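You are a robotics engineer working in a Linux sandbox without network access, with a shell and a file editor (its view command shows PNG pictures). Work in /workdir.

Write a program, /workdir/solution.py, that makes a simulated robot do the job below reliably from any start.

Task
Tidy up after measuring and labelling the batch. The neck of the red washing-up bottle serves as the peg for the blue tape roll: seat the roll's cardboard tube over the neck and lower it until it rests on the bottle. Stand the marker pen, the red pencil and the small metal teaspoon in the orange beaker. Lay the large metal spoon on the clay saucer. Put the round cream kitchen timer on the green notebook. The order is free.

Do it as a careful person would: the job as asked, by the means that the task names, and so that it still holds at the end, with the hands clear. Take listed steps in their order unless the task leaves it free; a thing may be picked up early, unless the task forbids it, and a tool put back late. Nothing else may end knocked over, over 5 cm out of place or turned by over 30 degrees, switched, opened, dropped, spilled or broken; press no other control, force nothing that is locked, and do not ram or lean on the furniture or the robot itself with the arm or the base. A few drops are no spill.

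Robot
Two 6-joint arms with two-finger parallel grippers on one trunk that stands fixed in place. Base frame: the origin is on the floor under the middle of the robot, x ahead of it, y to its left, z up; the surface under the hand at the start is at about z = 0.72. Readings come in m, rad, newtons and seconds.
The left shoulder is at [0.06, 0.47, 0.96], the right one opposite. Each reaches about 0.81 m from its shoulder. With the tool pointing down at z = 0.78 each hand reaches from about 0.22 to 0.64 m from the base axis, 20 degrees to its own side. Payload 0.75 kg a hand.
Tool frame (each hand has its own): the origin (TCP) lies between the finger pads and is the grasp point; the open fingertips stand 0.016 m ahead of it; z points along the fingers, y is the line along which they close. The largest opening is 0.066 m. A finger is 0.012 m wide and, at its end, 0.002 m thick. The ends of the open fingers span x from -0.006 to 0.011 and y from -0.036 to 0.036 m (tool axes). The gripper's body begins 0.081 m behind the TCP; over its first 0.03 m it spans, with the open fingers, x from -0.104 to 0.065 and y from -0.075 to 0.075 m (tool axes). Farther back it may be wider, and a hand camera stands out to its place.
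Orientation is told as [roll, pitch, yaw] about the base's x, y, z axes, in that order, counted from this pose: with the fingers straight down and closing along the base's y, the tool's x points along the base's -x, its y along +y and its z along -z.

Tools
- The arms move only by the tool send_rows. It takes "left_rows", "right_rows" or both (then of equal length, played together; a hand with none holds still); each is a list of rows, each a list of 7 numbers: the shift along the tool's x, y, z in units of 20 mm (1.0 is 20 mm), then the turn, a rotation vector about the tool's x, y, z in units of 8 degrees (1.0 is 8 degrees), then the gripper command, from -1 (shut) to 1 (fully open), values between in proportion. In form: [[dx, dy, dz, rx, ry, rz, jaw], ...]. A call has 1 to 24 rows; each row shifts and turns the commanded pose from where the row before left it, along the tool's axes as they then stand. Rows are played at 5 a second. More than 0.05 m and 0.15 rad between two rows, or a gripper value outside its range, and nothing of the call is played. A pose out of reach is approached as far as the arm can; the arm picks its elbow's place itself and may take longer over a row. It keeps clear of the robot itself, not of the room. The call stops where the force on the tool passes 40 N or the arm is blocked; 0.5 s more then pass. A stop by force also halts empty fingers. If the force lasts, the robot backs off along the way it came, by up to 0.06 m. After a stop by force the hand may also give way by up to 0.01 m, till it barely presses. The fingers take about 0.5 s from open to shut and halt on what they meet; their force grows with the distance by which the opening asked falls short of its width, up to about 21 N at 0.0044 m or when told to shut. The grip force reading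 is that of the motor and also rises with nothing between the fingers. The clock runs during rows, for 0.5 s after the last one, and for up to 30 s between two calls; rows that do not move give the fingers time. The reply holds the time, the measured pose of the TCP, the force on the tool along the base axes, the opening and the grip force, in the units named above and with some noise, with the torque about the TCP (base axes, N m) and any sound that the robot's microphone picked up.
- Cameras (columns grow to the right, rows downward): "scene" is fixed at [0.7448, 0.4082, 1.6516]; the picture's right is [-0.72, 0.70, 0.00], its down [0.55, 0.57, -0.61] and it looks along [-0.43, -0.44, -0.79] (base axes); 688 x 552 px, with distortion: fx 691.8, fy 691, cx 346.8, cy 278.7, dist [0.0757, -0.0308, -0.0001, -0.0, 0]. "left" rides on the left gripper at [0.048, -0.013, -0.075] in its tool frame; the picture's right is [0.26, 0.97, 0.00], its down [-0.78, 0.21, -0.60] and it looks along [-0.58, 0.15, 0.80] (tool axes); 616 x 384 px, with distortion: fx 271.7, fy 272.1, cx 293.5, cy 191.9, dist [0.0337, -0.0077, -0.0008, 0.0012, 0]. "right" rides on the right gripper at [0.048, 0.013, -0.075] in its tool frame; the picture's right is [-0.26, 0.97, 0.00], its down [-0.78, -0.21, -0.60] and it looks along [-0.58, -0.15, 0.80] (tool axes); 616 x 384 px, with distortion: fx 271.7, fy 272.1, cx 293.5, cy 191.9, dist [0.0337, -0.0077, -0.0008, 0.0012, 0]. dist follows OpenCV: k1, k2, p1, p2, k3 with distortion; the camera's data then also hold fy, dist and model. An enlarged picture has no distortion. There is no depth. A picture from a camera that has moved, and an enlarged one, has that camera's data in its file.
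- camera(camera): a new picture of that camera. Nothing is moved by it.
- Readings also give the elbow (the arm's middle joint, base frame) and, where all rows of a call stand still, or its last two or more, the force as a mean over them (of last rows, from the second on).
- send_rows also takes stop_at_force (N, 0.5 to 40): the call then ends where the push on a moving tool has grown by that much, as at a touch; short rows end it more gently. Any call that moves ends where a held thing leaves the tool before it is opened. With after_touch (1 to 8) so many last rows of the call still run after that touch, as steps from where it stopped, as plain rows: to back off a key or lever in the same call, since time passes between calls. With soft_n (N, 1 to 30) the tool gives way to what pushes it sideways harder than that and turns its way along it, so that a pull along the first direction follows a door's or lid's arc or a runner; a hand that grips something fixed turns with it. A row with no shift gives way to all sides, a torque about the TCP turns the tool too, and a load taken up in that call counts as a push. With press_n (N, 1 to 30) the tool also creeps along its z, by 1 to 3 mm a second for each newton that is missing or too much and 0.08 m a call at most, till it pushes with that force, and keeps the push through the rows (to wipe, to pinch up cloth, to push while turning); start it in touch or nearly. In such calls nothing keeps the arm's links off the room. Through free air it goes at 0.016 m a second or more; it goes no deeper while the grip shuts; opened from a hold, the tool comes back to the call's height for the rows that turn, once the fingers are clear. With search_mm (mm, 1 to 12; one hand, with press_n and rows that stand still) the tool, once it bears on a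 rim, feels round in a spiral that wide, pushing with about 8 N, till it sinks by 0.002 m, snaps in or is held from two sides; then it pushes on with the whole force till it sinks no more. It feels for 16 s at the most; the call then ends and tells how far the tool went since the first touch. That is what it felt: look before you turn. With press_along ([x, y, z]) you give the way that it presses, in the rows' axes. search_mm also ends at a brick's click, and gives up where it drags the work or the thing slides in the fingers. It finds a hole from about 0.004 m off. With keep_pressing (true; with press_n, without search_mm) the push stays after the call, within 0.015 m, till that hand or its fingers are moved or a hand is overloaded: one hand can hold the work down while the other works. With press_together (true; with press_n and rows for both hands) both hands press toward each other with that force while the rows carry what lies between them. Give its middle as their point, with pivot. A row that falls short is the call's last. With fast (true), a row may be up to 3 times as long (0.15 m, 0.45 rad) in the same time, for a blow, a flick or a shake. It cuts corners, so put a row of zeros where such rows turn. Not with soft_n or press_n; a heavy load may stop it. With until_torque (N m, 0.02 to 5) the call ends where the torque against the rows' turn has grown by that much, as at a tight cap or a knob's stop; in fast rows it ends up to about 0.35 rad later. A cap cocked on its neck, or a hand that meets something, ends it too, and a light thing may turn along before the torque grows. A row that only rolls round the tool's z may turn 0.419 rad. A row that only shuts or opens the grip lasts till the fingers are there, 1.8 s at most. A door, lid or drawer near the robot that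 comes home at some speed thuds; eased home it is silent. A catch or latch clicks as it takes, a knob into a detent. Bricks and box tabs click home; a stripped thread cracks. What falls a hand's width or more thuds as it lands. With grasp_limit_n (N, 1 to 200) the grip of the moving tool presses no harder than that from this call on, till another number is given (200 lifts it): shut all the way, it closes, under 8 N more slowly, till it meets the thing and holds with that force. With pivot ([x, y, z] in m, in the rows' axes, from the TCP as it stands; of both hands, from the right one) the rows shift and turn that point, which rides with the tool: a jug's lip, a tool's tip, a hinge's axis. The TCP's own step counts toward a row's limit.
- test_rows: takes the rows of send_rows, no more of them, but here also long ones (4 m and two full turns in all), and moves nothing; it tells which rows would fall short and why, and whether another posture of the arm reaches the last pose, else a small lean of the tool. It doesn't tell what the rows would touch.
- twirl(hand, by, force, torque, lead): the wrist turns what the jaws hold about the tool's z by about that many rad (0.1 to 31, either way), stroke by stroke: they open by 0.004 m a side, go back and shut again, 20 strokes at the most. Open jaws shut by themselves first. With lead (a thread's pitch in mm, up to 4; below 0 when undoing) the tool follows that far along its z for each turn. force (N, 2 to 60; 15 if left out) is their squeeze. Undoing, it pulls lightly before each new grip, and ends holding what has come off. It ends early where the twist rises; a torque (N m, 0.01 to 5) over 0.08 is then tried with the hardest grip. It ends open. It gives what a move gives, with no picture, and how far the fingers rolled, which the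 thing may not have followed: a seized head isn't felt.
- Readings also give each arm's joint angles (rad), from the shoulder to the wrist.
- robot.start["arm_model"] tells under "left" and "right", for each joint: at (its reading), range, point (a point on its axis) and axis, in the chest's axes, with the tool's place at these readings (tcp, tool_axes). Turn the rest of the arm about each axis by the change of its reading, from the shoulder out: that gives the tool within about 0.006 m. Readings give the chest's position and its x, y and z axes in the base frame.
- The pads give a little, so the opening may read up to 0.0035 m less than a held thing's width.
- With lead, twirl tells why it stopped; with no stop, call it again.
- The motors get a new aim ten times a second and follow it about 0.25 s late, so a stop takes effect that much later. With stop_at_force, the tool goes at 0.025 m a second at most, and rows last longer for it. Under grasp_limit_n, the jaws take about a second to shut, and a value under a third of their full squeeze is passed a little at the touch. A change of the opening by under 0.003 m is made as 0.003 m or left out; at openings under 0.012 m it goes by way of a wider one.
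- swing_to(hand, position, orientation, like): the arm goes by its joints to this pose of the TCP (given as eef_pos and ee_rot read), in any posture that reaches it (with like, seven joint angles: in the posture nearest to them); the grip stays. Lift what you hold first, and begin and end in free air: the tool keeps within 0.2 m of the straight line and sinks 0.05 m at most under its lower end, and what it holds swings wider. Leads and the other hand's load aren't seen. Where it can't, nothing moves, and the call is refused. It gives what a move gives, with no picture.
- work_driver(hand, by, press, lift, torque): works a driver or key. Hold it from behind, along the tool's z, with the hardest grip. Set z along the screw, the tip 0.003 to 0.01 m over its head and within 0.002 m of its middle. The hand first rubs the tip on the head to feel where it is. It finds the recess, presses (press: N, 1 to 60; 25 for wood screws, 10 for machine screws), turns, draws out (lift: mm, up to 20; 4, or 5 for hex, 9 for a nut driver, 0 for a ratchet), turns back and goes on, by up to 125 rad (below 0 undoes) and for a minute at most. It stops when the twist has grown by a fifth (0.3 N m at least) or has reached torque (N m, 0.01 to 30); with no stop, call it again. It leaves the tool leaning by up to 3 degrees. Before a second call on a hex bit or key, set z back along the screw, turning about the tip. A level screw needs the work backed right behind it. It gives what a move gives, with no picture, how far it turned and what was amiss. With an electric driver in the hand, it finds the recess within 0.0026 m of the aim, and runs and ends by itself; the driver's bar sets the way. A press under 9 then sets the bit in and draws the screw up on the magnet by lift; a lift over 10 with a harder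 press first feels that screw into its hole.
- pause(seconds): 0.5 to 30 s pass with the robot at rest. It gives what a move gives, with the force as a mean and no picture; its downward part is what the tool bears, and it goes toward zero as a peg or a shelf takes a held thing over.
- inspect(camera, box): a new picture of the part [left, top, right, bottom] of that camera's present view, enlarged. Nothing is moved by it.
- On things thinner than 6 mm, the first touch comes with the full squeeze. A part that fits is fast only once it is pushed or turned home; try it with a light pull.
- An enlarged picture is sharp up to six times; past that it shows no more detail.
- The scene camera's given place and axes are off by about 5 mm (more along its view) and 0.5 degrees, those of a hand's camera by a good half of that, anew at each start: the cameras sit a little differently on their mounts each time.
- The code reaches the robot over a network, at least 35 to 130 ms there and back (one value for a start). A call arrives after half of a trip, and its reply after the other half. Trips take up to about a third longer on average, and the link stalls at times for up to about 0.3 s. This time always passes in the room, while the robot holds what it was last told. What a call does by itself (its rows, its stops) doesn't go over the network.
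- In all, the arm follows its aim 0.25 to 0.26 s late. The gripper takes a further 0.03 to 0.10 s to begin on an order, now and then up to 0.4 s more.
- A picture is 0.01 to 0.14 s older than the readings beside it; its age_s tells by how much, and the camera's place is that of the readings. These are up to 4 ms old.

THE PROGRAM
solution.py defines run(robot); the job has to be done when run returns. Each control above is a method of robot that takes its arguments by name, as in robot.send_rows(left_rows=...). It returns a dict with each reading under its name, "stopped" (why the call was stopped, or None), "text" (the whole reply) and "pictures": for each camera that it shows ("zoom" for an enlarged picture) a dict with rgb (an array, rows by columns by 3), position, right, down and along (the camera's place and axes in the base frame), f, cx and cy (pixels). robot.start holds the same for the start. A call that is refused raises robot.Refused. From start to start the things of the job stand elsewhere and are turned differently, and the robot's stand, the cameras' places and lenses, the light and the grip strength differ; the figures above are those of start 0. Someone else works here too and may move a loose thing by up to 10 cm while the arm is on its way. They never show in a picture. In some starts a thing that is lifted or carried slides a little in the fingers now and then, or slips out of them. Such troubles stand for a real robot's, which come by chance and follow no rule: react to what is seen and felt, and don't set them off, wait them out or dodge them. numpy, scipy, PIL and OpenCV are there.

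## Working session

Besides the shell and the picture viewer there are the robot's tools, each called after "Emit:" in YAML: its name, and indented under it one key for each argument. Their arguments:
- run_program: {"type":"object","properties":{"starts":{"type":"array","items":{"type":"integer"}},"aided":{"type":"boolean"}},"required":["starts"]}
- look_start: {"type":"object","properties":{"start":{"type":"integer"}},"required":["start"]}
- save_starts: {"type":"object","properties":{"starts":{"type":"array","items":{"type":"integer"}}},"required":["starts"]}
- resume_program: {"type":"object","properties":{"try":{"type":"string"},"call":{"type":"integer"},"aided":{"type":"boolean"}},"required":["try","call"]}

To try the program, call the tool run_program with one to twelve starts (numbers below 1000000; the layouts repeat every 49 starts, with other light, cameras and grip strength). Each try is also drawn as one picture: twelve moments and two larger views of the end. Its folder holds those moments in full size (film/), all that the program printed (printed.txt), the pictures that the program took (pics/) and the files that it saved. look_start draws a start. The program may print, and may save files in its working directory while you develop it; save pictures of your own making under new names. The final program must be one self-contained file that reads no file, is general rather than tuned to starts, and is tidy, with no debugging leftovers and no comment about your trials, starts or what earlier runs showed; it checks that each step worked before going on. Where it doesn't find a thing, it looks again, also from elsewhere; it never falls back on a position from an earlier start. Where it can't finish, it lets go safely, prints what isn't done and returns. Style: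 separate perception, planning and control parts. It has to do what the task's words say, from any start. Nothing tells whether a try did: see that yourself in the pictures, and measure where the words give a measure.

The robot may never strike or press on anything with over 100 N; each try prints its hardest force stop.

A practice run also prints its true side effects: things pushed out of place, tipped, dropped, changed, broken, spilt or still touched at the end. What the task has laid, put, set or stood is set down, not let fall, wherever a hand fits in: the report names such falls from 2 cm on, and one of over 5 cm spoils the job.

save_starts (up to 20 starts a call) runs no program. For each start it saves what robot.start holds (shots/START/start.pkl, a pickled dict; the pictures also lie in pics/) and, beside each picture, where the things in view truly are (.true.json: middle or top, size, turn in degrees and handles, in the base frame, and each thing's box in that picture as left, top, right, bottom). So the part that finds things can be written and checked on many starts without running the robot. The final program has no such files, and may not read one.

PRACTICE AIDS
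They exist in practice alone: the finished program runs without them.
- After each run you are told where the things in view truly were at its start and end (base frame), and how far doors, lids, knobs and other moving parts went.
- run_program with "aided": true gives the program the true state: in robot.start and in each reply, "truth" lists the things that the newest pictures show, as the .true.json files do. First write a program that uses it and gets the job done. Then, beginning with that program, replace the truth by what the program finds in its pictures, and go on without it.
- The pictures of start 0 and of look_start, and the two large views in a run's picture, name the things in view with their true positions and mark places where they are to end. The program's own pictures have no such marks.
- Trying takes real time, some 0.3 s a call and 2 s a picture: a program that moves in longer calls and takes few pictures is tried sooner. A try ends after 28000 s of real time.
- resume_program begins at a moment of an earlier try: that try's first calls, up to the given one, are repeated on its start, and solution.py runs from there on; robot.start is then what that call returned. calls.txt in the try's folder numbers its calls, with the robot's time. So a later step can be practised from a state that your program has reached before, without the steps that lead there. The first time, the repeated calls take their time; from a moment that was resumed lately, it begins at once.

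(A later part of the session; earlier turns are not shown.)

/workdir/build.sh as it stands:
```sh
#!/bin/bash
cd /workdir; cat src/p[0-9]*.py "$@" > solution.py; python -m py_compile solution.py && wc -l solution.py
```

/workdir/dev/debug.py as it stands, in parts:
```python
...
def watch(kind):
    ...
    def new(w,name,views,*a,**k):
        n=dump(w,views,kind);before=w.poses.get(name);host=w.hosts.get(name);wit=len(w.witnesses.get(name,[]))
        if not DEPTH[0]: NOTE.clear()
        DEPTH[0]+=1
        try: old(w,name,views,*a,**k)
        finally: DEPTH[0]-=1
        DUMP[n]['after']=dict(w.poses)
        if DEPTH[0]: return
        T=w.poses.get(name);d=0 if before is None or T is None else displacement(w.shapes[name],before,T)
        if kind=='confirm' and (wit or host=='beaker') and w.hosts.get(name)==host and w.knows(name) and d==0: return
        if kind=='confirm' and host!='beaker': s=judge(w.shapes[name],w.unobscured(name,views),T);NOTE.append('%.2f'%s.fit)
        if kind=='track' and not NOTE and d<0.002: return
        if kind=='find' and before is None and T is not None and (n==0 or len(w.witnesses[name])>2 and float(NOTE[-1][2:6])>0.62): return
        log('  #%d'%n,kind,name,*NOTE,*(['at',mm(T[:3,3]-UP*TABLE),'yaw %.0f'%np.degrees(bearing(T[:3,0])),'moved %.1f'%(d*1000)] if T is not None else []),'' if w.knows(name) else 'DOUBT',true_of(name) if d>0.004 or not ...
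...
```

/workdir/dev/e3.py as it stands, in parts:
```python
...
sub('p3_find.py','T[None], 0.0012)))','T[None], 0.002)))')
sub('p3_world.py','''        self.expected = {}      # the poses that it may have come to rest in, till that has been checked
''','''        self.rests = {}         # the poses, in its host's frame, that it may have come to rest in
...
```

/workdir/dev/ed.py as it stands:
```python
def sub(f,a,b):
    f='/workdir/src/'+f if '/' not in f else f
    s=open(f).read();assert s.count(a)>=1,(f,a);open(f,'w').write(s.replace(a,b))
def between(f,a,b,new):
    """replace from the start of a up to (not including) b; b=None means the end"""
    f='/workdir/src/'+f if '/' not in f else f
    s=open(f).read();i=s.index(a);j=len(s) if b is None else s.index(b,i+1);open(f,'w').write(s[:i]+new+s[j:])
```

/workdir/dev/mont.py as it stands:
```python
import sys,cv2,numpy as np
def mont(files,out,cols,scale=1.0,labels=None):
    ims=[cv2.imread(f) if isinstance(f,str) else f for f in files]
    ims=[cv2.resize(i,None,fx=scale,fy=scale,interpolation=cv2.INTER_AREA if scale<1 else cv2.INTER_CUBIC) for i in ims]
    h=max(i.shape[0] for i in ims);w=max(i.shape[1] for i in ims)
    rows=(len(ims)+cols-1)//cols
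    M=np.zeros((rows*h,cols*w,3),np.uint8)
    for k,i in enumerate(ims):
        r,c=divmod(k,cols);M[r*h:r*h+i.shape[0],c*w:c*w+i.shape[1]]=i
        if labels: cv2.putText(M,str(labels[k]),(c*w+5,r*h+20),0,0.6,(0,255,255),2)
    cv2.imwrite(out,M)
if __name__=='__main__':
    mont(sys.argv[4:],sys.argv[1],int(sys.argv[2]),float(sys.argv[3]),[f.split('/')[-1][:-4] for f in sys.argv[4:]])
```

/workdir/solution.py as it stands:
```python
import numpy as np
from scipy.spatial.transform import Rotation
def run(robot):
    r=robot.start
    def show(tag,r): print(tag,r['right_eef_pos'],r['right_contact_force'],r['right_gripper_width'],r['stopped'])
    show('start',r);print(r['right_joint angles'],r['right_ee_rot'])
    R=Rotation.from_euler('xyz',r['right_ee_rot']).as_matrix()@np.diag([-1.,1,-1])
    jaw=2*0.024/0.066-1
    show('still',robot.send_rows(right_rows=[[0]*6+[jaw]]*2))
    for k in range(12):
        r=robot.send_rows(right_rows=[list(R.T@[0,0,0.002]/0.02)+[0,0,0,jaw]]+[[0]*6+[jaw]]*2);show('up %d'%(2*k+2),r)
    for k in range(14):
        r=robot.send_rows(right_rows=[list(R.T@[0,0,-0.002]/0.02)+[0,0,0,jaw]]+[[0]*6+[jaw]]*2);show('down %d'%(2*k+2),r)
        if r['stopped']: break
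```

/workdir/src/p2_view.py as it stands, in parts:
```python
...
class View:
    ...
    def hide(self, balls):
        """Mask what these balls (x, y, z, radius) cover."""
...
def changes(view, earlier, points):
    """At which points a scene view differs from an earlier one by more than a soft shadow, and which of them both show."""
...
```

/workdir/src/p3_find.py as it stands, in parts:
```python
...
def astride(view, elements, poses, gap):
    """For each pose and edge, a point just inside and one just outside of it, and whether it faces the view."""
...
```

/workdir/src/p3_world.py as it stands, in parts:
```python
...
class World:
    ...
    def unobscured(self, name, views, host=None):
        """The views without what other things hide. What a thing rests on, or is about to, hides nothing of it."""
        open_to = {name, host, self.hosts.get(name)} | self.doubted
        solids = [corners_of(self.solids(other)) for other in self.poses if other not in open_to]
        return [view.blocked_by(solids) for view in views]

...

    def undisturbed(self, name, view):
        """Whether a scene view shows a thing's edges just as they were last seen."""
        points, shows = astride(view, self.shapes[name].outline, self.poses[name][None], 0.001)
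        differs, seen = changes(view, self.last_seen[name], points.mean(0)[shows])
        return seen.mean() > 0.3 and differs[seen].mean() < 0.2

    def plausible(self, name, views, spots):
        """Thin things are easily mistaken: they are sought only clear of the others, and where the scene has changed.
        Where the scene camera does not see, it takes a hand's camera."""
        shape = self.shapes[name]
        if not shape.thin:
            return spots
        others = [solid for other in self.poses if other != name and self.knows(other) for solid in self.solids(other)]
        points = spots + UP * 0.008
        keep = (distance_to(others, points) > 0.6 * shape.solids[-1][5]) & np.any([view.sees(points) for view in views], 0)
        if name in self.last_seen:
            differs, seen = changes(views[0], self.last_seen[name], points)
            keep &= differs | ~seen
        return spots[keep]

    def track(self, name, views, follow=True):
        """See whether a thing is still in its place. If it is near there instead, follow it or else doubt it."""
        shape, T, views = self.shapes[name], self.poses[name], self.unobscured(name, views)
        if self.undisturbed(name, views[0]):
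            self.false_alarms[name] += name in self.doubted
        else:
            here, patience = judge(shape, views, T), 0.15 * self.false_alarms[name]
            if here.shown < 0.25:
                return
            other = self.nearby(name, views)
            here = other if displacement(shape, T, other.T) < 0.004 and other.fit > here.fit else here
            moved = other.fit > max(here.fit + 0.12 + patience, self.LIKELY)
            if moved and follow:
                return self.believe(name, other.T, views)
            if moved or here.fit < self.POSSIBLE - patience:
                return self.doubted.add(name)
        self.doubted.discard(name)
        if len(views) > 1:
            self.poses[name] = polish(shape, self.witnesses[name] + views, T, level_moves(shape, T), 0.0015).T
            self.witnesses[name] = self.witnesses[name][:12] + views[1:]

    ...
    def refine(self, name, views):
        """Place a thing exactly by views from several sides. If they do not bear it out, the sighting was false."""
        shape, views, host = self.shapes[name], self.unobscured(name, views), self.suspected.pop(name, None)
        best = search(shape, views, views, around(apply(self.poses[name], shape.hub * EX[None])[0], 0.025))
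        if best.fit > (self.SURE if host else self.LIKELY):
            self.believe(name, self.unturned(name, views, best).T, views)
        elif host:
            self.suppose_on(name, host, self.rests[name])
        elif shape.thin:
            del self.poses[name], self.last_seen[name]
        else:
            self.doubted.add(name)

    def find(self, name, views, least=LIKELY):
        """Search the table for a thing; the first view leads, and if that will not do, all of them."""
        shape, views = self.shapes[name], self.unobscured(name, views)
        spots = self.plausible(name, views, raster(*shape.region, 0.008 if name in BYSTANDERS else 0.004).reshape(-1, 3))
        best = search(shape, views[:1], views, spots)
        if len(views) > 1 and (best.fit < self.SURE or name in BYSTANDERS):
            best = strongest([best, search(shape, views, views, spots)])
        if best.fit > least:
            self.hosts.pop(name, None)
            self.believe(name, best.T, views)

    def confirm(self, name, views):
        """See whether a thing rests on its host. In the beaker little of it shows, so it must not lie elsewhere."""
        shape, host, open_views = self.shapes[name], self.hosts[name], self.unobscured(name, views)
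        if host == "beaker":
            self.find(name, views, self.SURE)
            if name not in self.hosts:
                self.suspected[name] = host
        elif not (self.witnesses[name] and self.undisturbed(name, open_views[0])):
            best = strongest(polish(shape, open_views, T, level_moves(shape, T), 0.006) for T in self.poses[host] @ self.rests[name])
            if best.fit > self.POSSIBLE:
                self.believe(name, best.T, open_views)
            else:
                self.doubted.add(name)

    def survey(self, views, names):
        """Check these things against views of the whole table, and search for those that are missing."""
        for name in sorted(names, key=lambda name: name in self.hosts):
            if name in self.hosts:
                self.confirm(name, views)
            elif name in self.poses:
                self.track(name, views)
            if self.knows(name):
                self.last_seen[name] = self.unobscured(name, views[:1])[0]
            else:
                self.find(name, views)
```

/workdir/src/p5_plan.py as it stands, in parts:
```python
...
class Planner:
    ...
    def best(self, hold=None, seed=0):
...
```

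```bash
cd /workdir && cat src/p4_space.py src/p1_kin.py; cat dev/ed.py; cat dev/t45.py; cat dev/lib.py
```

```text
# ======================================================================================
# Planning: free space and routes
# ======================================================================================

ROBOT_STAND = [prism((-0.05, 0), 0.785, 0.835, 0.002, half=(0.22, 0.63)), prism((-0.2, 0), 0.8, 1.7, 0.04)]
SELF_MARGIN = 0.005     # the robot keeps this far from its stand, by where its readings put the hand
NO_BALLS = np.zeros((0, 4))


def least_gap(prisms, balls):
    return (distance_to(prisms, balls[..., :3]) - balls[..., 3]).min(-1, initial=0.12)


def link_balls(model, q):
    """Balls along the forearm and the upper arm."""
    elbow, wrist, _ = model.chain(q)
    share = np.array([0.15, 0.32, 0.5, 0.68, 0.85, 1.0])[:, None]
    fore = wrist[..., None, :] + share * (elbow - wrist)[..., None, :]
    upper = model.shoulder + share[1:] * (elbow - model.shoulder)[..., None, :]
    centres = np.concatenate([fore, upper], -2)
    return np.concatenate([centres, np.full(centres.shape[:-1] + (1,), 0.042)], -1)


@dataclass
class Space:
    """What one arm, with its jaws at some opening and perhaps a load, has to keep clear of."""

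    side: str
    model: Kinematics
    prisms: list
    opening: float = FULL_OPENING
    load: np.ndarray = field(default_factory=lambda: NO_BALLS)

    def gap(self, balls):
        own_base = [prism(self.model.shoulder, 0.8, 1.03, 0.075)]
        return least_gap(self.prisms + ROBOT_STAND + own_base, balls)

    def clearance(self, q, at_table=False):
        """The least gap of the arm, the hand and its load. At a grasp, the fingertips and the load may be at the table."""
        fingers, body = hand_balls(self.side, self.opening)
        balls = carried(self.model.forward(q), np.vstack([fingers, self.load, body]))
        above = balls[..., 2] - balls[..., 3] - TABLE
        above[..., :len(fingers) + len(self.load)] += 0.03 * at_table
        links = link_balls(self.model, q)
        as_read = carried(Kinematics(self.model.shoulder).forward(q), body)
        return np.min([self.gap(balls), above.min(-1), least_gap(self.prisms + ROBOT_STAND, links),
                       least_gap(ROBOT_STAND, as_read) - SELF_MARGIN], 0)

    def waypoints(self, start, goal, count=500):
        """Postures that might serve on a way: round both ends, straight above and behind them, and between."""
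        chance = np.random.default_rng(0)
        share = np.clip(chance.uniform(-0.4, 1.4, (count, 1)), 0, 1)
        noise = chance.normal(size=(count, 6)) * [0.25, 0.25, 0.3, 0.2, 0.3, 0.15] - [0, 0.4, 0, 0, 0, 0]
        postures = [start + share * (goal - start) + chance.uniform(0.05, 1, (count, 1)) * noise]
        up, back = combinations([0, 0.03, 0.06, 0.1, 0.15, 0.2], [0, 0.04, 0.09])
        for q in (start, goal):
            postures.append(self.model.solve_near(shift(np.outer(up, UP)) @ self.model.forward(q) @ shift(np.outer(-back, UP)), q))
        postures = np.vstack(postures)
        over_table = self.model.forward(postures)[:, 0, 3] > 0.25
        return postures[(self.model.margin(postures) > 0.02) & (over_table | (len(self.load) == 0))]

    def route(self, start, goal):
        """Corners of a short way through joint space, with a wide margin if there is room for one."""
        for margin in (0.03, 0.015, 0.007):
            corners = self.route_with(start, goal, margin)
            if corners is not None:
                return corners
        raise Trouble(f"no free way for the {self.side} arm")

    def route_with(self, start, goal, margin):
        """The shortest way by the waypoints that keeps the margin, or near its ends what they have."""
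        ends = np.array([start, goal])
        room, spots = self.clearance(ends) - 0.002, self.model.forward(ends)[:, :3, 3]

        def clear(q):
            away = norm(self.model.forward(q)[:, None, :3, 3] - spots)
            return self.clearance(q) >= np.minimum(margin, (room + 5 * margin * away).min(1))

        def joined(a, b):
            return clear(np.linspace(a, b, int(effort(b - a) / 0.02) + 3)).all()

        if joined(start, goal):
            return [goal]
        nodes = self.waypoints(start, goal)
        nodes = np.vstack([ends, nodes[clear(nodes)]])
        lengths, tried = effort(nodes[:, None] - nodes) ** 1.2 + 0.02, {}
        for _ in range(400):
            onward, way = dijkstra(lengths, indices=1, return_predecessors=True)[1], [0]
            while way[-1] > 1 or len(way) == 1:
                way.append(onward[way[-1]])
            if way[-1] != 1:
                return None
            for leg in zip(way, way[1:]):
                tried[leg] = tried.get(leg) or joined(*nodes[list(leg)])
                lengths[leg] = lengths[leg[::-1]] = lengths[leg] * tried[leg]
            if all(tried[leg] for leg in zip(way, way[1:])):
                return nodes[way[1:]]
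        return None


def effort(step):
    """Roughly how far (m) a change of the joints moves the farthest part of the hand."""
    return norm(step * np.array([0.6, 0.6, 0.45, 0.2, 0.22, 0.11]))


def line(model, q, T, step=0.01):
    """Postures that take the tool straight from posture q to pose T."""
    start = model.forward(q)
    twist = twist_between(start, T)
    count = int(max(norm(twist[3:]) / step, norm(twist[:3]) / (4 * step))) + 1
    path = [q]
    for share in np.arange(1, count + 1) / count:
        path.append(model.solve_near(nudged(start, twist * share), path[-1]))
    return np.array(path[1:])


def lookouts(space, lens, targets, seed, count=4000):
    """Postures well clear of everything, and how sharply (0 to 1) the hand's camera sees the target points from each."""
    chance = np.random.default_rng(seed)
    outward = 1 if space.side == "left" else -1
    spots = chance.uniform([0.25, -0.15, 0.82], [0.56, 0.42, 1.02], (count, 3)) * [1, outward, 1]
    heading = bearing(spots - space.model.shoulder) + chance.normal(0, 0.9, count)
    axes = tool_axes(heading, chance.uniform(0, 1.4, count), chance.uniform(-np.pi, np.pi, count))
    q = space.model.solve(pose(axes, spots)).reshape(-1, 6)
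    q = q[(space.model.margin(q) > 0.08) & (np.abs(q[:, 2] - 1.7) < 0.75) & (np.abs(q[:, 3]) < 2.0)]
    q = q[space.clearance(q) > 0.055]
    tool = space.model.forward(q)
    eye = (tool @ lens.T)[:, None, :3, 3]
    near = norm(targets[:, :2] - eye[..., :2]) < 1.8 * (eye[..., 2] - TABLE)
    return q, (lens.sees(apply(inverse(tool), targets)) & near) / (1 + (norm(targets - eye) / 0.25) ** 2)

# ======================================================================================
# Robot model
# ======================================================================================

FULL_OPENING = 0.066
EMPTY = 0.0005      # jaws that shut further than this hold nothing
TIP = 0.016


class Kinematics:
    """One arm. The errors hold joint offsets, base shift and tilt, link lengths, sag and the camera's mount."""

    UPPER, FORE, TOOL = np.array([0.0595, 0.0, 0.3]), 0.3, 0.1997
    LOW = np.array([-1.9, -1.6, 0.42, -2.98, -1.7, -2.98])
    HIGH = np.array([1.9, 1.17, 2.9, 2.98, 2.1, 2.98])
    ERROR_COUNT = 23

    def __init__(self, shoulder, errors=None):
        e = np.zeros(self.ERROR_COUNT) if errors is None else errors
        self.shoulder = np.asarray(shoulder, float)
        self.offsets = e[:6]
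        self.base = pose(from_rotvec([e[9], e[10], 0]), self.shoulder + e[6:9])
        self.upper = self.UPPER * (1 + e[11] / norm(self.UPPER))
        self.fore = self.FORE + e[12]
        self.give = e[13:17]
        self.mount = e[17:23]

    def sag(self, q):
        """Extra bend of the joints under the arm's own weight."""
        upper, fore = np.sin(q[..., 1] + 0.2), np.sin(q[..., 1] + q[..., 2])
        along = np.cos(q[..., 1] + q[..., 2])
        hand = fore * np.cos(q[..., 4]) + along * np.sin(q[..., 4]) * np.cos(q[..., 3])
        roll = -fore * np.sin(q[..., 4]) * np.sin(q[..., 3])
        pitch = fore * np.cos(q[..., 4]) * np.cos(q[..., 3]) + along * np.sin(q[..., 4])
        elbow = fore + 0.2 * hand
        bend = np.zeros(q.shape)
        bend[..., 1:5] = np.stack([1.6 * upper + elbow, elbow, roll, pitch], -1) * self.give
        return bend

    def chain(self, q):
        """Elbow, wrist and tool pose for joint readings (..., 6)."""
        q = np.asarray(q, float) + self.offsets
        q = q + self.sag(q)
        R = self.base[:3, :3] @ turn(2, q[..., 0]) @ turn(1, q[..., 1])
        elbow = self.base[:3, 3] + R @ self.upper
        R = R @ turn(1, q[..., 2])
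        wrist = elbow + R[..., 2] * self.fore
        R = R @ turn(2, q[..., 3]) @ turn(1, q[..., 4]) @ turn(2, q[..., 5])
        return elbow, wrist, pose(R, wrist + R[..., 2] * self.TOOL)

    def forward(self, q):
        return self.chain(q)[2]

    def solve(self, T):
        """Both wrist postures (..., 2, 6) that reach the poses; out of reach gives an overstretched elbow."""
        T = inverse(self.base) @ T
        w = T[..., :3, 3] - T[..., :3, 2] * self.TOOL
        out, a, b = np.hypot(w[..., 0], w[..., 1]), norm(self.upper), self.fore
        stretch = (norm(w) ** 2 - a * a - b * b) / (2 * a * b)
        bend = np.arccos(np.clip(stretch, -1, 1)) - np.clip(stretch - 1, 0, 2)
        crank = np.arctan2(self.upper[0], self.upper[2])
        q0 = np.arctan2(w[..., 1], w[..., 0])
        q1 = np.arctan2(out, w[..., 2]) - np.arctan2(b * np.sin(bend), a + b * np.cos(bend)) - crank
        q2 = bend + crank
        M = np.swapaxes(turn(2, q0) @ turn(1, q1 + q2), -1, -2) @ T[..., :3, :3]
        q3, q5 = np.arctan2(M[..., 1, 2], M[..., 0, 2]), np.arctan2(M[..., 2, 1], -M[..., 2, 0])
        q4 = np.arccos(np.clip(M[..., 2, 2], -1, 1))
        q = np.stack([np.stack([q0, q1, q2, q3, q4, q5], -1),
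                      np.stack([q0, q1, q2, q3 + np.pi, -q4, q5 + np.pi], -1)], -2)
        return wrap(q - self.sag(q) - self.offsets)

    def solve_near(self, T, near):
        """The posture next to a given one that reaches the pose, counted on from it without jumps."""
        step = wrap(self.solve(T) - np.asarray(near)[..., None, :])
        best = np.abs(step).sum(-1).argmin(-1)
        return near + np.take_along_axis(step, best[..., None, None], -2)[..., 0, :]

    def margin(self, q):
        """How far the joints are from their limits (rad); below zero is out of reach."""
        return np.minimum(q - self.LOW, self.HIGH - q).min(-1)

    def jacobian(self, q):
        T = self.forward(np.vstack([q, q + 1e-4 * np.eye(6)]))
        return np.array([twist_between(T[0], B) for B in T[1:]]).T / 1e-4


def hand_balls(side, opening):
    """Balls (x, y, z, radius) in the tool frame that cover the fingers, and those for the rest of the hand."""
    fingers = []
    for back, sign in product((0.002, 0.009, 0.018, 0.029, 0.042, 0.056, 0.07), (-1, 1)):
        radius = min(0.001 + 0.17 * back, 0.011)
        half_width = 0.0053 + 0.31 * back - radius
        y = sign * (opening / 2 + 0.085 * back + radius)
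        fingers += [(0.002 + k * half_width, y, TIP - back, radius) for k in (-1, 0, 1)]
    body = [(x, y, -0.091, 0.017) for x in (-0.011, 0.011) for y in np.linspace(-0.064, 0.064, 7)]
    body += [(0.051, -0.013 if side == "left" else 0.013, -0.084, 0.016), (0.03, 0, -0.09, 0.014),
             (-0.008, 0, -0.115, 0.036), (-0.05, 0, -0.122, 0.02), (-0.075, 0, -0.12, 0.027),
             (-0.092, -0.01, -0.108, 0.021), (-0.092, 0.01, -0.108, 0.021),
             (0, 0, -0.155, 0.04), (0, 0, -0.2, 0.038)]
    return np.array(fingers), np.array(body)

def sub(f,a,b):
    f='/workdir/src/'+f if '/' not in f else f
    s=open(f).read();assert s.count(a)>=1,(f,a);open(f,'w').write(s.replace(a,b))
def between(f,a,b,new):
    """replace from the start of a up to (not including) b; b=None means the end"""
    f='/workdir/src/'+f if '/' not in f else f
    s=open(f).read();i=s.index(a);j=len(s) if b is None else s.index(b,i+1);open(f,'w').write(s[:i]+new+s[j:])
from lib import *
SH=all_shapes();ims=[];lab=[]
for run,n,name in (('020_start9',22,'teaspoon'),('020_start9',35,'teaspoon'),('020_start10',30,'teaspoon'),('018_start12',32,'teaspoon'),('018_start12',32,'pencil'),('020_start9',26,'marker'),('019_start7',25,'teaspoon'),('019_start7',15,'spoon'),('018_start17',24,'teaspoon'),('020_start9',42,'pencil')):
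    D=load_dump(run);e=D[n];a=[k for k in range(n) if len(D[k]['views'])==1 or D[k]['kind']=='refine'][-1]
    w=world_of(e,True);w.doubted=set();v=w.unobscured(name,[unpack(e['views'][0])])[0];v0=world_of(D[a],True).unobscured(name,[unpack(D[a]['views'][0])])[0];T=e['after'][name]
    pts,shows=astride(v,SH[name].outline,T[None],0.001);d,s=changes(v,v0,pts.mean(0)[shows])
    j=judge(SH[name],[v.since(v0)],T)
    print(run,n,name,'seen %.2f differs %.2f'%(s.mean(),d[s].mean() if s.any() else -1),'since fit %.2f/%.2f'%(j.fit,j.shown))
    if len(ims)<10: ims+=[crop(v,draw(v,SH[name],T),T,0.1,0,250),crop(v0,plain(v0),T,0.1,0,250)];lab+=[run[9:]+'#%d'%n,'before']
mont(ims,'m.png',6,1,lab)
import glob
def load(pattern='p[0-9]*.py'):
    g={'__name__':'lib'}
    import sys,types
    m=types.ModuleType('sol');sys.modules['sol']=m
    for f in sorted(glob.glob('/workdir/src/'+pattern)):
        exec(compile(open(f).read(),f,'exec'),m.__dict__)
    return m
S=load()
globals().update({k:v for k,v in S.__dict__.items() if not k.startswith('__')})
np.set_printoptions(precision=3,suppress=True,linewidth=220)
import pickle
class FakeRobot:
    def __init__(s,start): s.start=start
def load_log(run):
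    d=pickle.load(open(f'/workdir/dev/data/{run}.pkl' if isinstance(run,int) else '/workdir/runs/%s/log.pkl'%run,'rb'))
    for e in d['trace']:
        if 'picture' in e and e['picture']['rgb'].ndim==1: e['picture']['rgb']=cv2.imdecode(e['picture']['rgb'],1)
    return d
from mont import mont
def calibrated(run,count=99):
    d=load_log(run);rig=Rig(FakeRobot(d['start']));cal=rig.calibration;cal.errors=d['errors']
    for a in rig.arms.values(): a.model=cal.model(a.side)
    views=[]
    for e in d['trace']:
        c=e.get('camera')
        if c is None or c=='full' or len(views)>=count: continue
        rig.reply=e['reply']
        v=View(e['picture'],cal.scene if c=='scene' else cal.camera(c,rig.arms[c].q));v.cam=c;v.about=e.get('about');v.reply=e['reply']
        [v.hide(a.balls()) for a in rig.arms.values()];views.append(v)
    return d,rig,views
def tpose(t,z=TABLE): return pose(turn(2,np.radians(t['yaw'])),[*t['centre'][:2],z])
def plane_img(v,T,ur,vr,res,ax=(0,1),off=0.0,step=0.01):
    U,V=np.meshgrid(np.arange(ur[0],ur[1],res),np.arange(vr[1],vr[0],-res));P=np.zeros(U.shape+(3,))+off
    P[...,ax[0]]=U;P[...,ax[1]]=V
    im,seen=v.sample(v.rgb,apply(T,P.reshape(-1,3)).reshape(P.shape));im=im[...,::-1].copy()
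    if step:
        from geo import grid
        grid(im,ur,vr,res,step)
    return im,seen.mean()
RUNS={0:'006_start0',1:'007_start1',2:'007_start2',3:'007_start3',4:'007_start4',5:'008_start5',**{k:'009_start%d'%k for k in range(6,10)},**{k:'010_start%d'%k for k in range(10,20)}}
def truths(d):
    """truth by name at start, and latest at each entry"""
    return {t['name']:t for t in d['start']['truth']}
NAMES={'bottle':'washing-up liquid','beaker':'orange beaker','timer':'kitchen timer','tape':'masking tape','saucer':'plant saucer','notebook':'notebook','marker':'marker pen','pencil':'pencil','spoon':'spoon','teaspoon':'teaspoon'}
def draw(v,shape,T,im=None,gap=0.0012):
    """edge elements coloured by their contrast"""
    if im is None: im=np.ascontiguousarray(np.clip(v.rgb[...,::-1],0,255).astype(np.uint8))
    at,tg,col,c2,fr,bk,sp,sl=np.moveaxis(shape.outline,1,0);sight=apply(inverse(T),v.eye[None])-at;n=unit(np.cross(tg,sight));r=(sl[:,0]+abs((n*sp).sum(1)))[:,None]
    c,s=contrasts(v,shape.outline,T[None],gap)
    for p,ci,si in zip(v.project(apply(T,at+n*r)),c[0],s[0]):
        if si: cv2.circle(im,tuple((p*16).astype(int).tolist()),20,(0,255,0) if ci>0.5 else (0,255,255) if ci>0.1 else (255,0,255),-1,cv2.LINE_AA,4)
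    return im
def crop(v,im,T,half=0.11,z=0.02,out=300):
    c=T[:3,3]+UP*z;p=v.project(c[None])[0];h=half*v.focal[0]/norm(c-v.eye);s=out/2/h
    return cv2.warpAffine(im,np.array([[s,0,out/2-p[0]*s],[0,s,out/2-p[1]*s]]),(out,out),flags=cv2.INTER_CUBIC if s>1 else cv2.INTER_AREA)
def true_pose(k,d,name): return pickle.load(open('/workdir/dev/gauge.pkl','rb'))[k]@tpose(truths(d)[NAMES[name]])
def load_dump(run):
    run='/workdir/runs/'+run
    return pickle.load(open(run+'/dump.pkl','rb'))
def unpack(p):
    rgb=cv2.imdecode(p['rgb'],1);v=View(dict(rgb=rgb,f=p['focal'][0],fy=p['focal'][1],cx=p['centre'][0],cy=p['centre'][1],dist=p['lens']),p['T']);v.source=p['source']
    v.range=cv2.imdecode(p['mask'],0)*np.uint8(255);return v
def world_of(e,after=False):
    w=World();w.poses=dict(e['after' if after else 'poses']);w.hosts=dict(e['hosts']);w.doubted=set(e['doubted']);w.unexplored=set();return w
def plain(v): return np.ascontiguousarray(np.clip(v.rgb[...,::-1],0,255).astype(np.uint8))
```

```bash
cd /workdir/dev && cat > e1.py <<'EOF'
from ed import *
f='p3_world.py'
sub(f,'''        """The views without what other things hide. What a thing rests on, or is about to, hides nothing of it."""
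        open_to = {name, host, self.hosts.get(name)} | self.doubted
''','''        """The views without what other things hide. A host that the thing rests on, or is about to, hides nothing of it."""
        open_to = {name, host} | self.doubted
''')
between(f,'    def undisturbed(','    def plausible(','''    def undisturbed(self, name, view, T):
        """Whether a scene view shows the edges of a thing at pose T just as they were when the thing was last seen."""
        points, shows = astride(view, self.shapes[name].outline, T[None], 0.001)
        differs, seen = changes(view, self.last_seen[name], points.mean(0)[shows])
        return seen.mean() > 0.3 and differs[seen].mean() < 0.2

''')
sub(f,"if self.undisturbed(name, views[0]):","if self.undisturbed(name, views[0], T):")
sub(f,"shape, views, host = self.shapes[name], self.unobscured(name, views), self.suspected.pop(name, None)",
      "shape, host = self.shapes[name], self.suspected.pop(name, None)\n        views = self.unobscured(name, views, self.hosts.get(name))")
sub(f,'''        if best.fit > least:
            self.hosts.pop(name, None)
''','''        if best.fit > least and not (shape.thin and name in self.last_seen and self.undisturbed(name, views[0], best.T)):
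            self.hosts.pop(name, None)
''')
sub(f,'''        shape, host, open_views = self.shapes[name], self.hosts[name], self.unobscured(name, views)
''','''        shape, host = self.shapes[name], self.hosts[name]
        open_views = self.unobscured(name, views, host)
''')
sub(f,"self.undisturbed(name, open_views[0])","self.undisturbed(name, open_views[0], self.poses[name])")
sub(f,"self.last_seen[name] = self.unobscured(name, views[:1])[0]","self.last_seen[name] = self.unobscured(name, views[:1], self.hosts.get(name))[0]")
sub('/workdir/dev/debug.py',"w.unobscured(name,views),T)","w.unobscured(name,views,host),T)")
EOF
python e1.py && cd .. && ./build.sh dev/debug.py
```

```text
2191 solution.py
```

Emit:
run_program:
  starts: [2,3,5,15,16]
  aided: true

```text
start 2: the program ran to its end; ended at 558 s after 354 calls; force stops 0; side effects: none; picture: runs/022_start2/film.png
truly, at the start (base frame, m): kitchen timer middle [0.453, -0.201, 0.737], turned -83.0 degrees; notebook middle [0.283, -0.271, 0.726], turned -84.0 degrees; spoon middle [0.212, 0.207, 0.729], turned 71.0 degrees; plant saucer middle [0.423, 0.303, 0.734], turned -5.0 degrees; marker pen middle [0.33, 0.01, 0.729], turned 0.0 degrees; orange beaker middle [0.5, -0.07, 0.778], turned -90.0 degrees; pencil middle [0.318, -0.03, 0.724], turned -178.0 degrees; teaspoon middle [0.358, -0.097, 0.727], turned -154.0 degrees; masking tape middle [0.358, 0.12, 0.732], turned -116.0 degrees; washing-up liquid middle [0.573, 0.044, 0.832], turned 133.0 degrees; dial middle [0.453, -0.201, 0.768], turned to 0.0 degrees (shut 0.0, open 355.0); white bottle cap middle [0.681, -0.257, 1.099], turned -46.0 degrees
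truly, at the end (base frame, m): kitchen timer middle [0.285, -0.275, 0.75], turned -27.0 degrees; notebook middle [0.283, -0.271, 0.726], turned -84.0 degrees; spoon middle [0.398, 0.334, 0.746], turned -57.0 degrees; plant saucer middle [0.423, 0.303, 0.734], turned -5.0 degrees; marker pen middle [0.514, -0.061, 0.788], turned 91.0 degrees; orange beaker middle [0.505, -0.056, 0.778], turned -98.0 degrees; pencil middle [0.505, -0.062, 0.804], turned -35.0 degrees; teaspoon middle [0.507, -0.05, 0.784], turned -131.0 degrees; masking tape middle [0.569, 0.045, 0.859], turned -162.0 degrees; washing-up liquid middle [0.573, 0.044, 0.832], turned 133.0 degrees; dial middle [0.285, -0.275, 0.781], turned to 0.0 degrees (shut 0.0, open 355.0)
truly, parts that move: dial turns from 0 (shut) to 355 (open) degrees: 0 at the start, 0 to 0 on the way, 0 at the end
the teaspoon is not where it was

start 3: the program ran to its end; ended at 516 s after 339 calls; force stops 0; side effects: none; picture: runs/022_start3/film.png
truly, at the start (base frame, m): kitchen timer middle [0.512, -0.241, 0.737], turned -168.0 degrees; notebook middle [0.342, -0.315, 0.726], turned 95.0 degrees; spoon middle [0.248, 0.056, 0.729], turned 88.0 degrees; plant saucer middle [0.42, 0.24, 0.734], turned -90.0 degrees; marker pen middle [0.357, 0.002, 0.729], turned 6.0 degrees; orange beaker middle [0.618, -0.088, 0.778], turned 99.0 degrees; pencil middle [0.34, -0.092, 0.724], turned -15.0 degrees; teaspoon middle [0.38, -0.2, 0.727], turned 0.0 degrees; masking tape middle [0.37, 0.1, 0.732], turned -90.0 degrees; washing-up liquid middle [0.566, 0.087, 0.832], turned -141.0 degrees; dial middle [0.512, -0.241, 0.768], turned to 0.0 degrees (shut 0.0, open 355.0); white bottle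 cap middle [0.731, -0.307, 1.099], turned -46.0 degrees; big vinegar bottle middle [0.731, -0.307, 0.913], turned -46.0 degrees
truly, at the end (base frame, m): kitchen timer middle [0.344, -0.311, 0.75], turned -106.0 degrees; notebook middle [0.342, -0.315, 0.726], turned 95.0 degrees; spoon middle [0.4, 0.206, 0.746], turned 63.0 degrees; plant saucer middle [0.42, 0.241, 0.734], turned -91.0 degrees; marker pen middle [0.636, -0.097, 0.791], turned 13.0 degrees; orange beaker middle [0.619, -0.088, 0.778], turned 99.0 degrees; pencil middle [0.63, -0.084, 0.8], turned 24.0 degrees; teaspoon middle [0.629, -0.08, 0.788], turned -153.0 degrees; masking tape middle [0.564, 0.09, 0.861], turned -122.0 degrees; washing-up liquid middle [0.566, 0.087, 0.832], turned -141.0 degrees; dial middle [0.344, -0.311, 0.781], turned to 0.0 degrees (shut 0.0, open 355.0)
truly, parts that move: dial turns from 0 (shut) to 355 (open) degrees: 0 at the start, 0 to 0 on the way, 0 at the end
the spoon is not where it was

start 5: the program ran to its end; ended at 535 s after 358 calls; force stops 0; side effects: none; picture: runs/022_start5/film.png
truly, at the start (base frame, m): kitchen timer middle [0.511, -0.165, 0.737], turned 36.0 degrees; notebook middle [0.358, -0.365, 0.726], turned -13.0 degrees; spoon middle [0.256, 0.264, 0.729], turned 101.0 degrees; plant saucer middle [0.401, 0.363, 0.734], turned 95.0 degrees; marker pen middle [0.426, 0.024, 0.729], turned -179.0 degrees; orange beaker middle [0.578, -0.016, 0.778], turned -177.0 degrees; pencil middle [0.261, -0.035, 0.724], turned -98.0 degrees; teaspoon middle [0.339, -0.096, 0.727], turned -94.0 degrees; masking tape middle [0.389, 0.153, 0.732], turned -159.0 degrees; washing-up liquid middle [0.666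, 0.095, 0.832], turned -50.0 degrees; dial middle [0.511, -0.165, 0.768], turned to 0.0 degrees (shut 0.0, open 355.0)
truly, at the end (base frame, m): kitchen timer middle [0.36, -0.36, 0.75], turned -39.0 degrees; notebook middle [0.358, -0.365, 0.726], turned -13.0 degrees; spoon middle [0.4, 0.323, 0.746], turned 83.0 degrees; plant saucer middle [0.401, 0.363, 0.734], turned 95.0 degrees; marker pen middle [0.586, -0.014, 0.787], turned -35.0 degrees; orange beaker middle [0.579, -0.017, 0.778], turned -177.0 degrees; pencil middle [0.581, 0.005, 0.8], turned -147.0 degrees; teaspoon middle [0.586, -0.031, 0.788], turned 142.0 degrees; masking tape middle [0.659, 0.091, 0.857], turned 146.0 degrees; washing-up liquid middle [0.666, 0.095, 0.833], turned -50.0 degrees; dial middle [0.36, -0.36, 0.781], turned to 0.0 degrees (shut 0.0, open 355.0)
truly, parts that move: dial turns from 0 (shut) to 355 (open) degrees: 0 at the start, 0 to 0 on the way, 0 at the end
the left arm was stopped: stopped in row 7 (left hand): the held thing left the tool; the commanded pose is now the measured one

start 15: the program ran to its end; ended at 484 s after 330 calls; force stops 0; side effects: none; picture: runs/022_start15/film.png
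truly, at the start (base frame, m): kitchen timer middle [0.528, -0.287, 0.737], turned 101.0 degrees; notebook middle [0.309, -0.521, 0.726], turned -148.0 degrees; spoon middle [0.239, -0.075, 0.729], turned 92.0 degrees; plant saucer middle [0.53, 0.192, 0.734], turned -25.0 degrees; marker pen middle [0.373, -0.131, 0.729], turned 0.0 degrees; orange beaker middle [0.575, -0.122, 0.778], turned 68.0 degrees; pencil middle [0.369, -0.248, 0.724], turned -168.0 degrees; teaspoon middle [0.288, -0.309, 0.727], turned 1.0 degrees; masking tape middle [0.407, 0.021, 0.732], turned 177.0 degrees; washing-up liquid middle [0.621, 0.038, 0.832], turned 24.0 degrees; white bottle cap middle [0.731, -0.357, 1.099], turned -46.0 degrees; dial middle [0.528, -0.287, 0.768], turned to 0.0 degrees (shut 0.0, open 355.0); big vinegar bottle middle [0.731, -0.357, 0.913], turned -46.0 degrees
truly, at the end (base frame, m): kitchen timer middle [0.309, -0.517, 0.75], turned -41.0 degrees; notebook middle [0.309, -0.521, 0.726], turned -147.0 degrees; spoon middle [0.555, 0.156, 0.746], turned 116.0 degrees; plant saucer middle [0.53, 0.192, 0.734], turned -25.0 degrees; marker pen middle [0.561, -0.111, 0.789], turned 25.0 degrees; orange beaker middle [0.576, -0.122, 0.778], turned 68.0 degrees; pencil middle [0.568, -0.123, 0.803], turned -40.0 degrees; teaspoon middle [0.589, -0.122, 0.787], turned -157.0 degrees; masking tape middle [0.619, 0.038, 0.859], turned -116.0 degrees; washing-up liquid middle [0.621, 0.038, 0.832], turned 24.0 degrees; dial middle [0.309, -0.517, 0.781], turned to 0.0 degrees (shut 0.0, open 355.0)
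truly, parts that move: dial turns from 0 (shut) to 355 (open) degrees: 0 at the start, 0 to 0 on the way, 0 at the end

start 16: the program ran to its end; ended at 487 s after 315 calls; force stops 0; side effects: none; picture: runs/022_start16/film.png
truly, at the start (base frame, m): kitchen timer middle [0.543, -0.255, 0.737], turned 96.0 degrees; notebook middle [0.392, -0.422, 0.726], turned 177.0 degrees; spoon middle [0.274, 0.183, 0.729], turned -94.0 degrees; plant saucer middle [0.516, 0.308, 0.734], turned 9.0 degrees; marker pen middle [0.424, 0.031, 0.729], turned 177.0 degrees; orange beaker middle [0.616, -0.053, 0.778], turned -60.0 degrees; pencil middle [0.382, -0.076, 0.724], turned 2.0 degrees; teaspoon middle [0.471, -0.141, 0.727], turned 18.0 degrees; masking tape middle [0.431, 0.116, 0.732], turned 89.0 degrees; washing-up liquid middle [0.667, 0.152, 0.832], turned 106.0 degrees; microfibre cloth middle [0.392, -0.952, 0.723], its own corners [[0.273, -0.841, 0.723], [0.28, -1.063, 0.723], [0.503, -1.058, 0.723], [0.497, -0.836, 0.724]], 100% lying open
truly, at the end (base frame, m): kitchen timer middle [0.39, -0.425, 0.75], turned 138.0 degrees; notebook middle [0.392, -0.422, 0.726], turned 177.0 degrees; spoon middle [0.474, 0.313, 0.746], turned -6.0 degrees; plant saucer middle [0.516, 0.308, 0.734], turned 9.0 degrees; marker pen middle [0.587, -0.075, 0.788], turned -75.0 degrees; orange beaker middle [0.599, -0.067, 0.778], turned -46.0 degrees; pencil middle [0.612, -0.041, 0.806], turned -143.0 degrees; teaspoon middle [0.611, -0.065, 0.786], turned -126.0 degrees; masking tape middle [0.665, 0.154, 0.858], turned 178.0 degrees; washing-up liquid middle [0.667, 0.152, 0.832], turned 108.0 degrees; dial middle [0.39, -0.425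, 0.781], turned to 0.0 degrees (shut 0.0, open 355.0)
truly, parts that move: dial turns from 0 (shut) to 355 (open) degrees: 0 at the start, 0 to 0 on the way, 0 at the end
```

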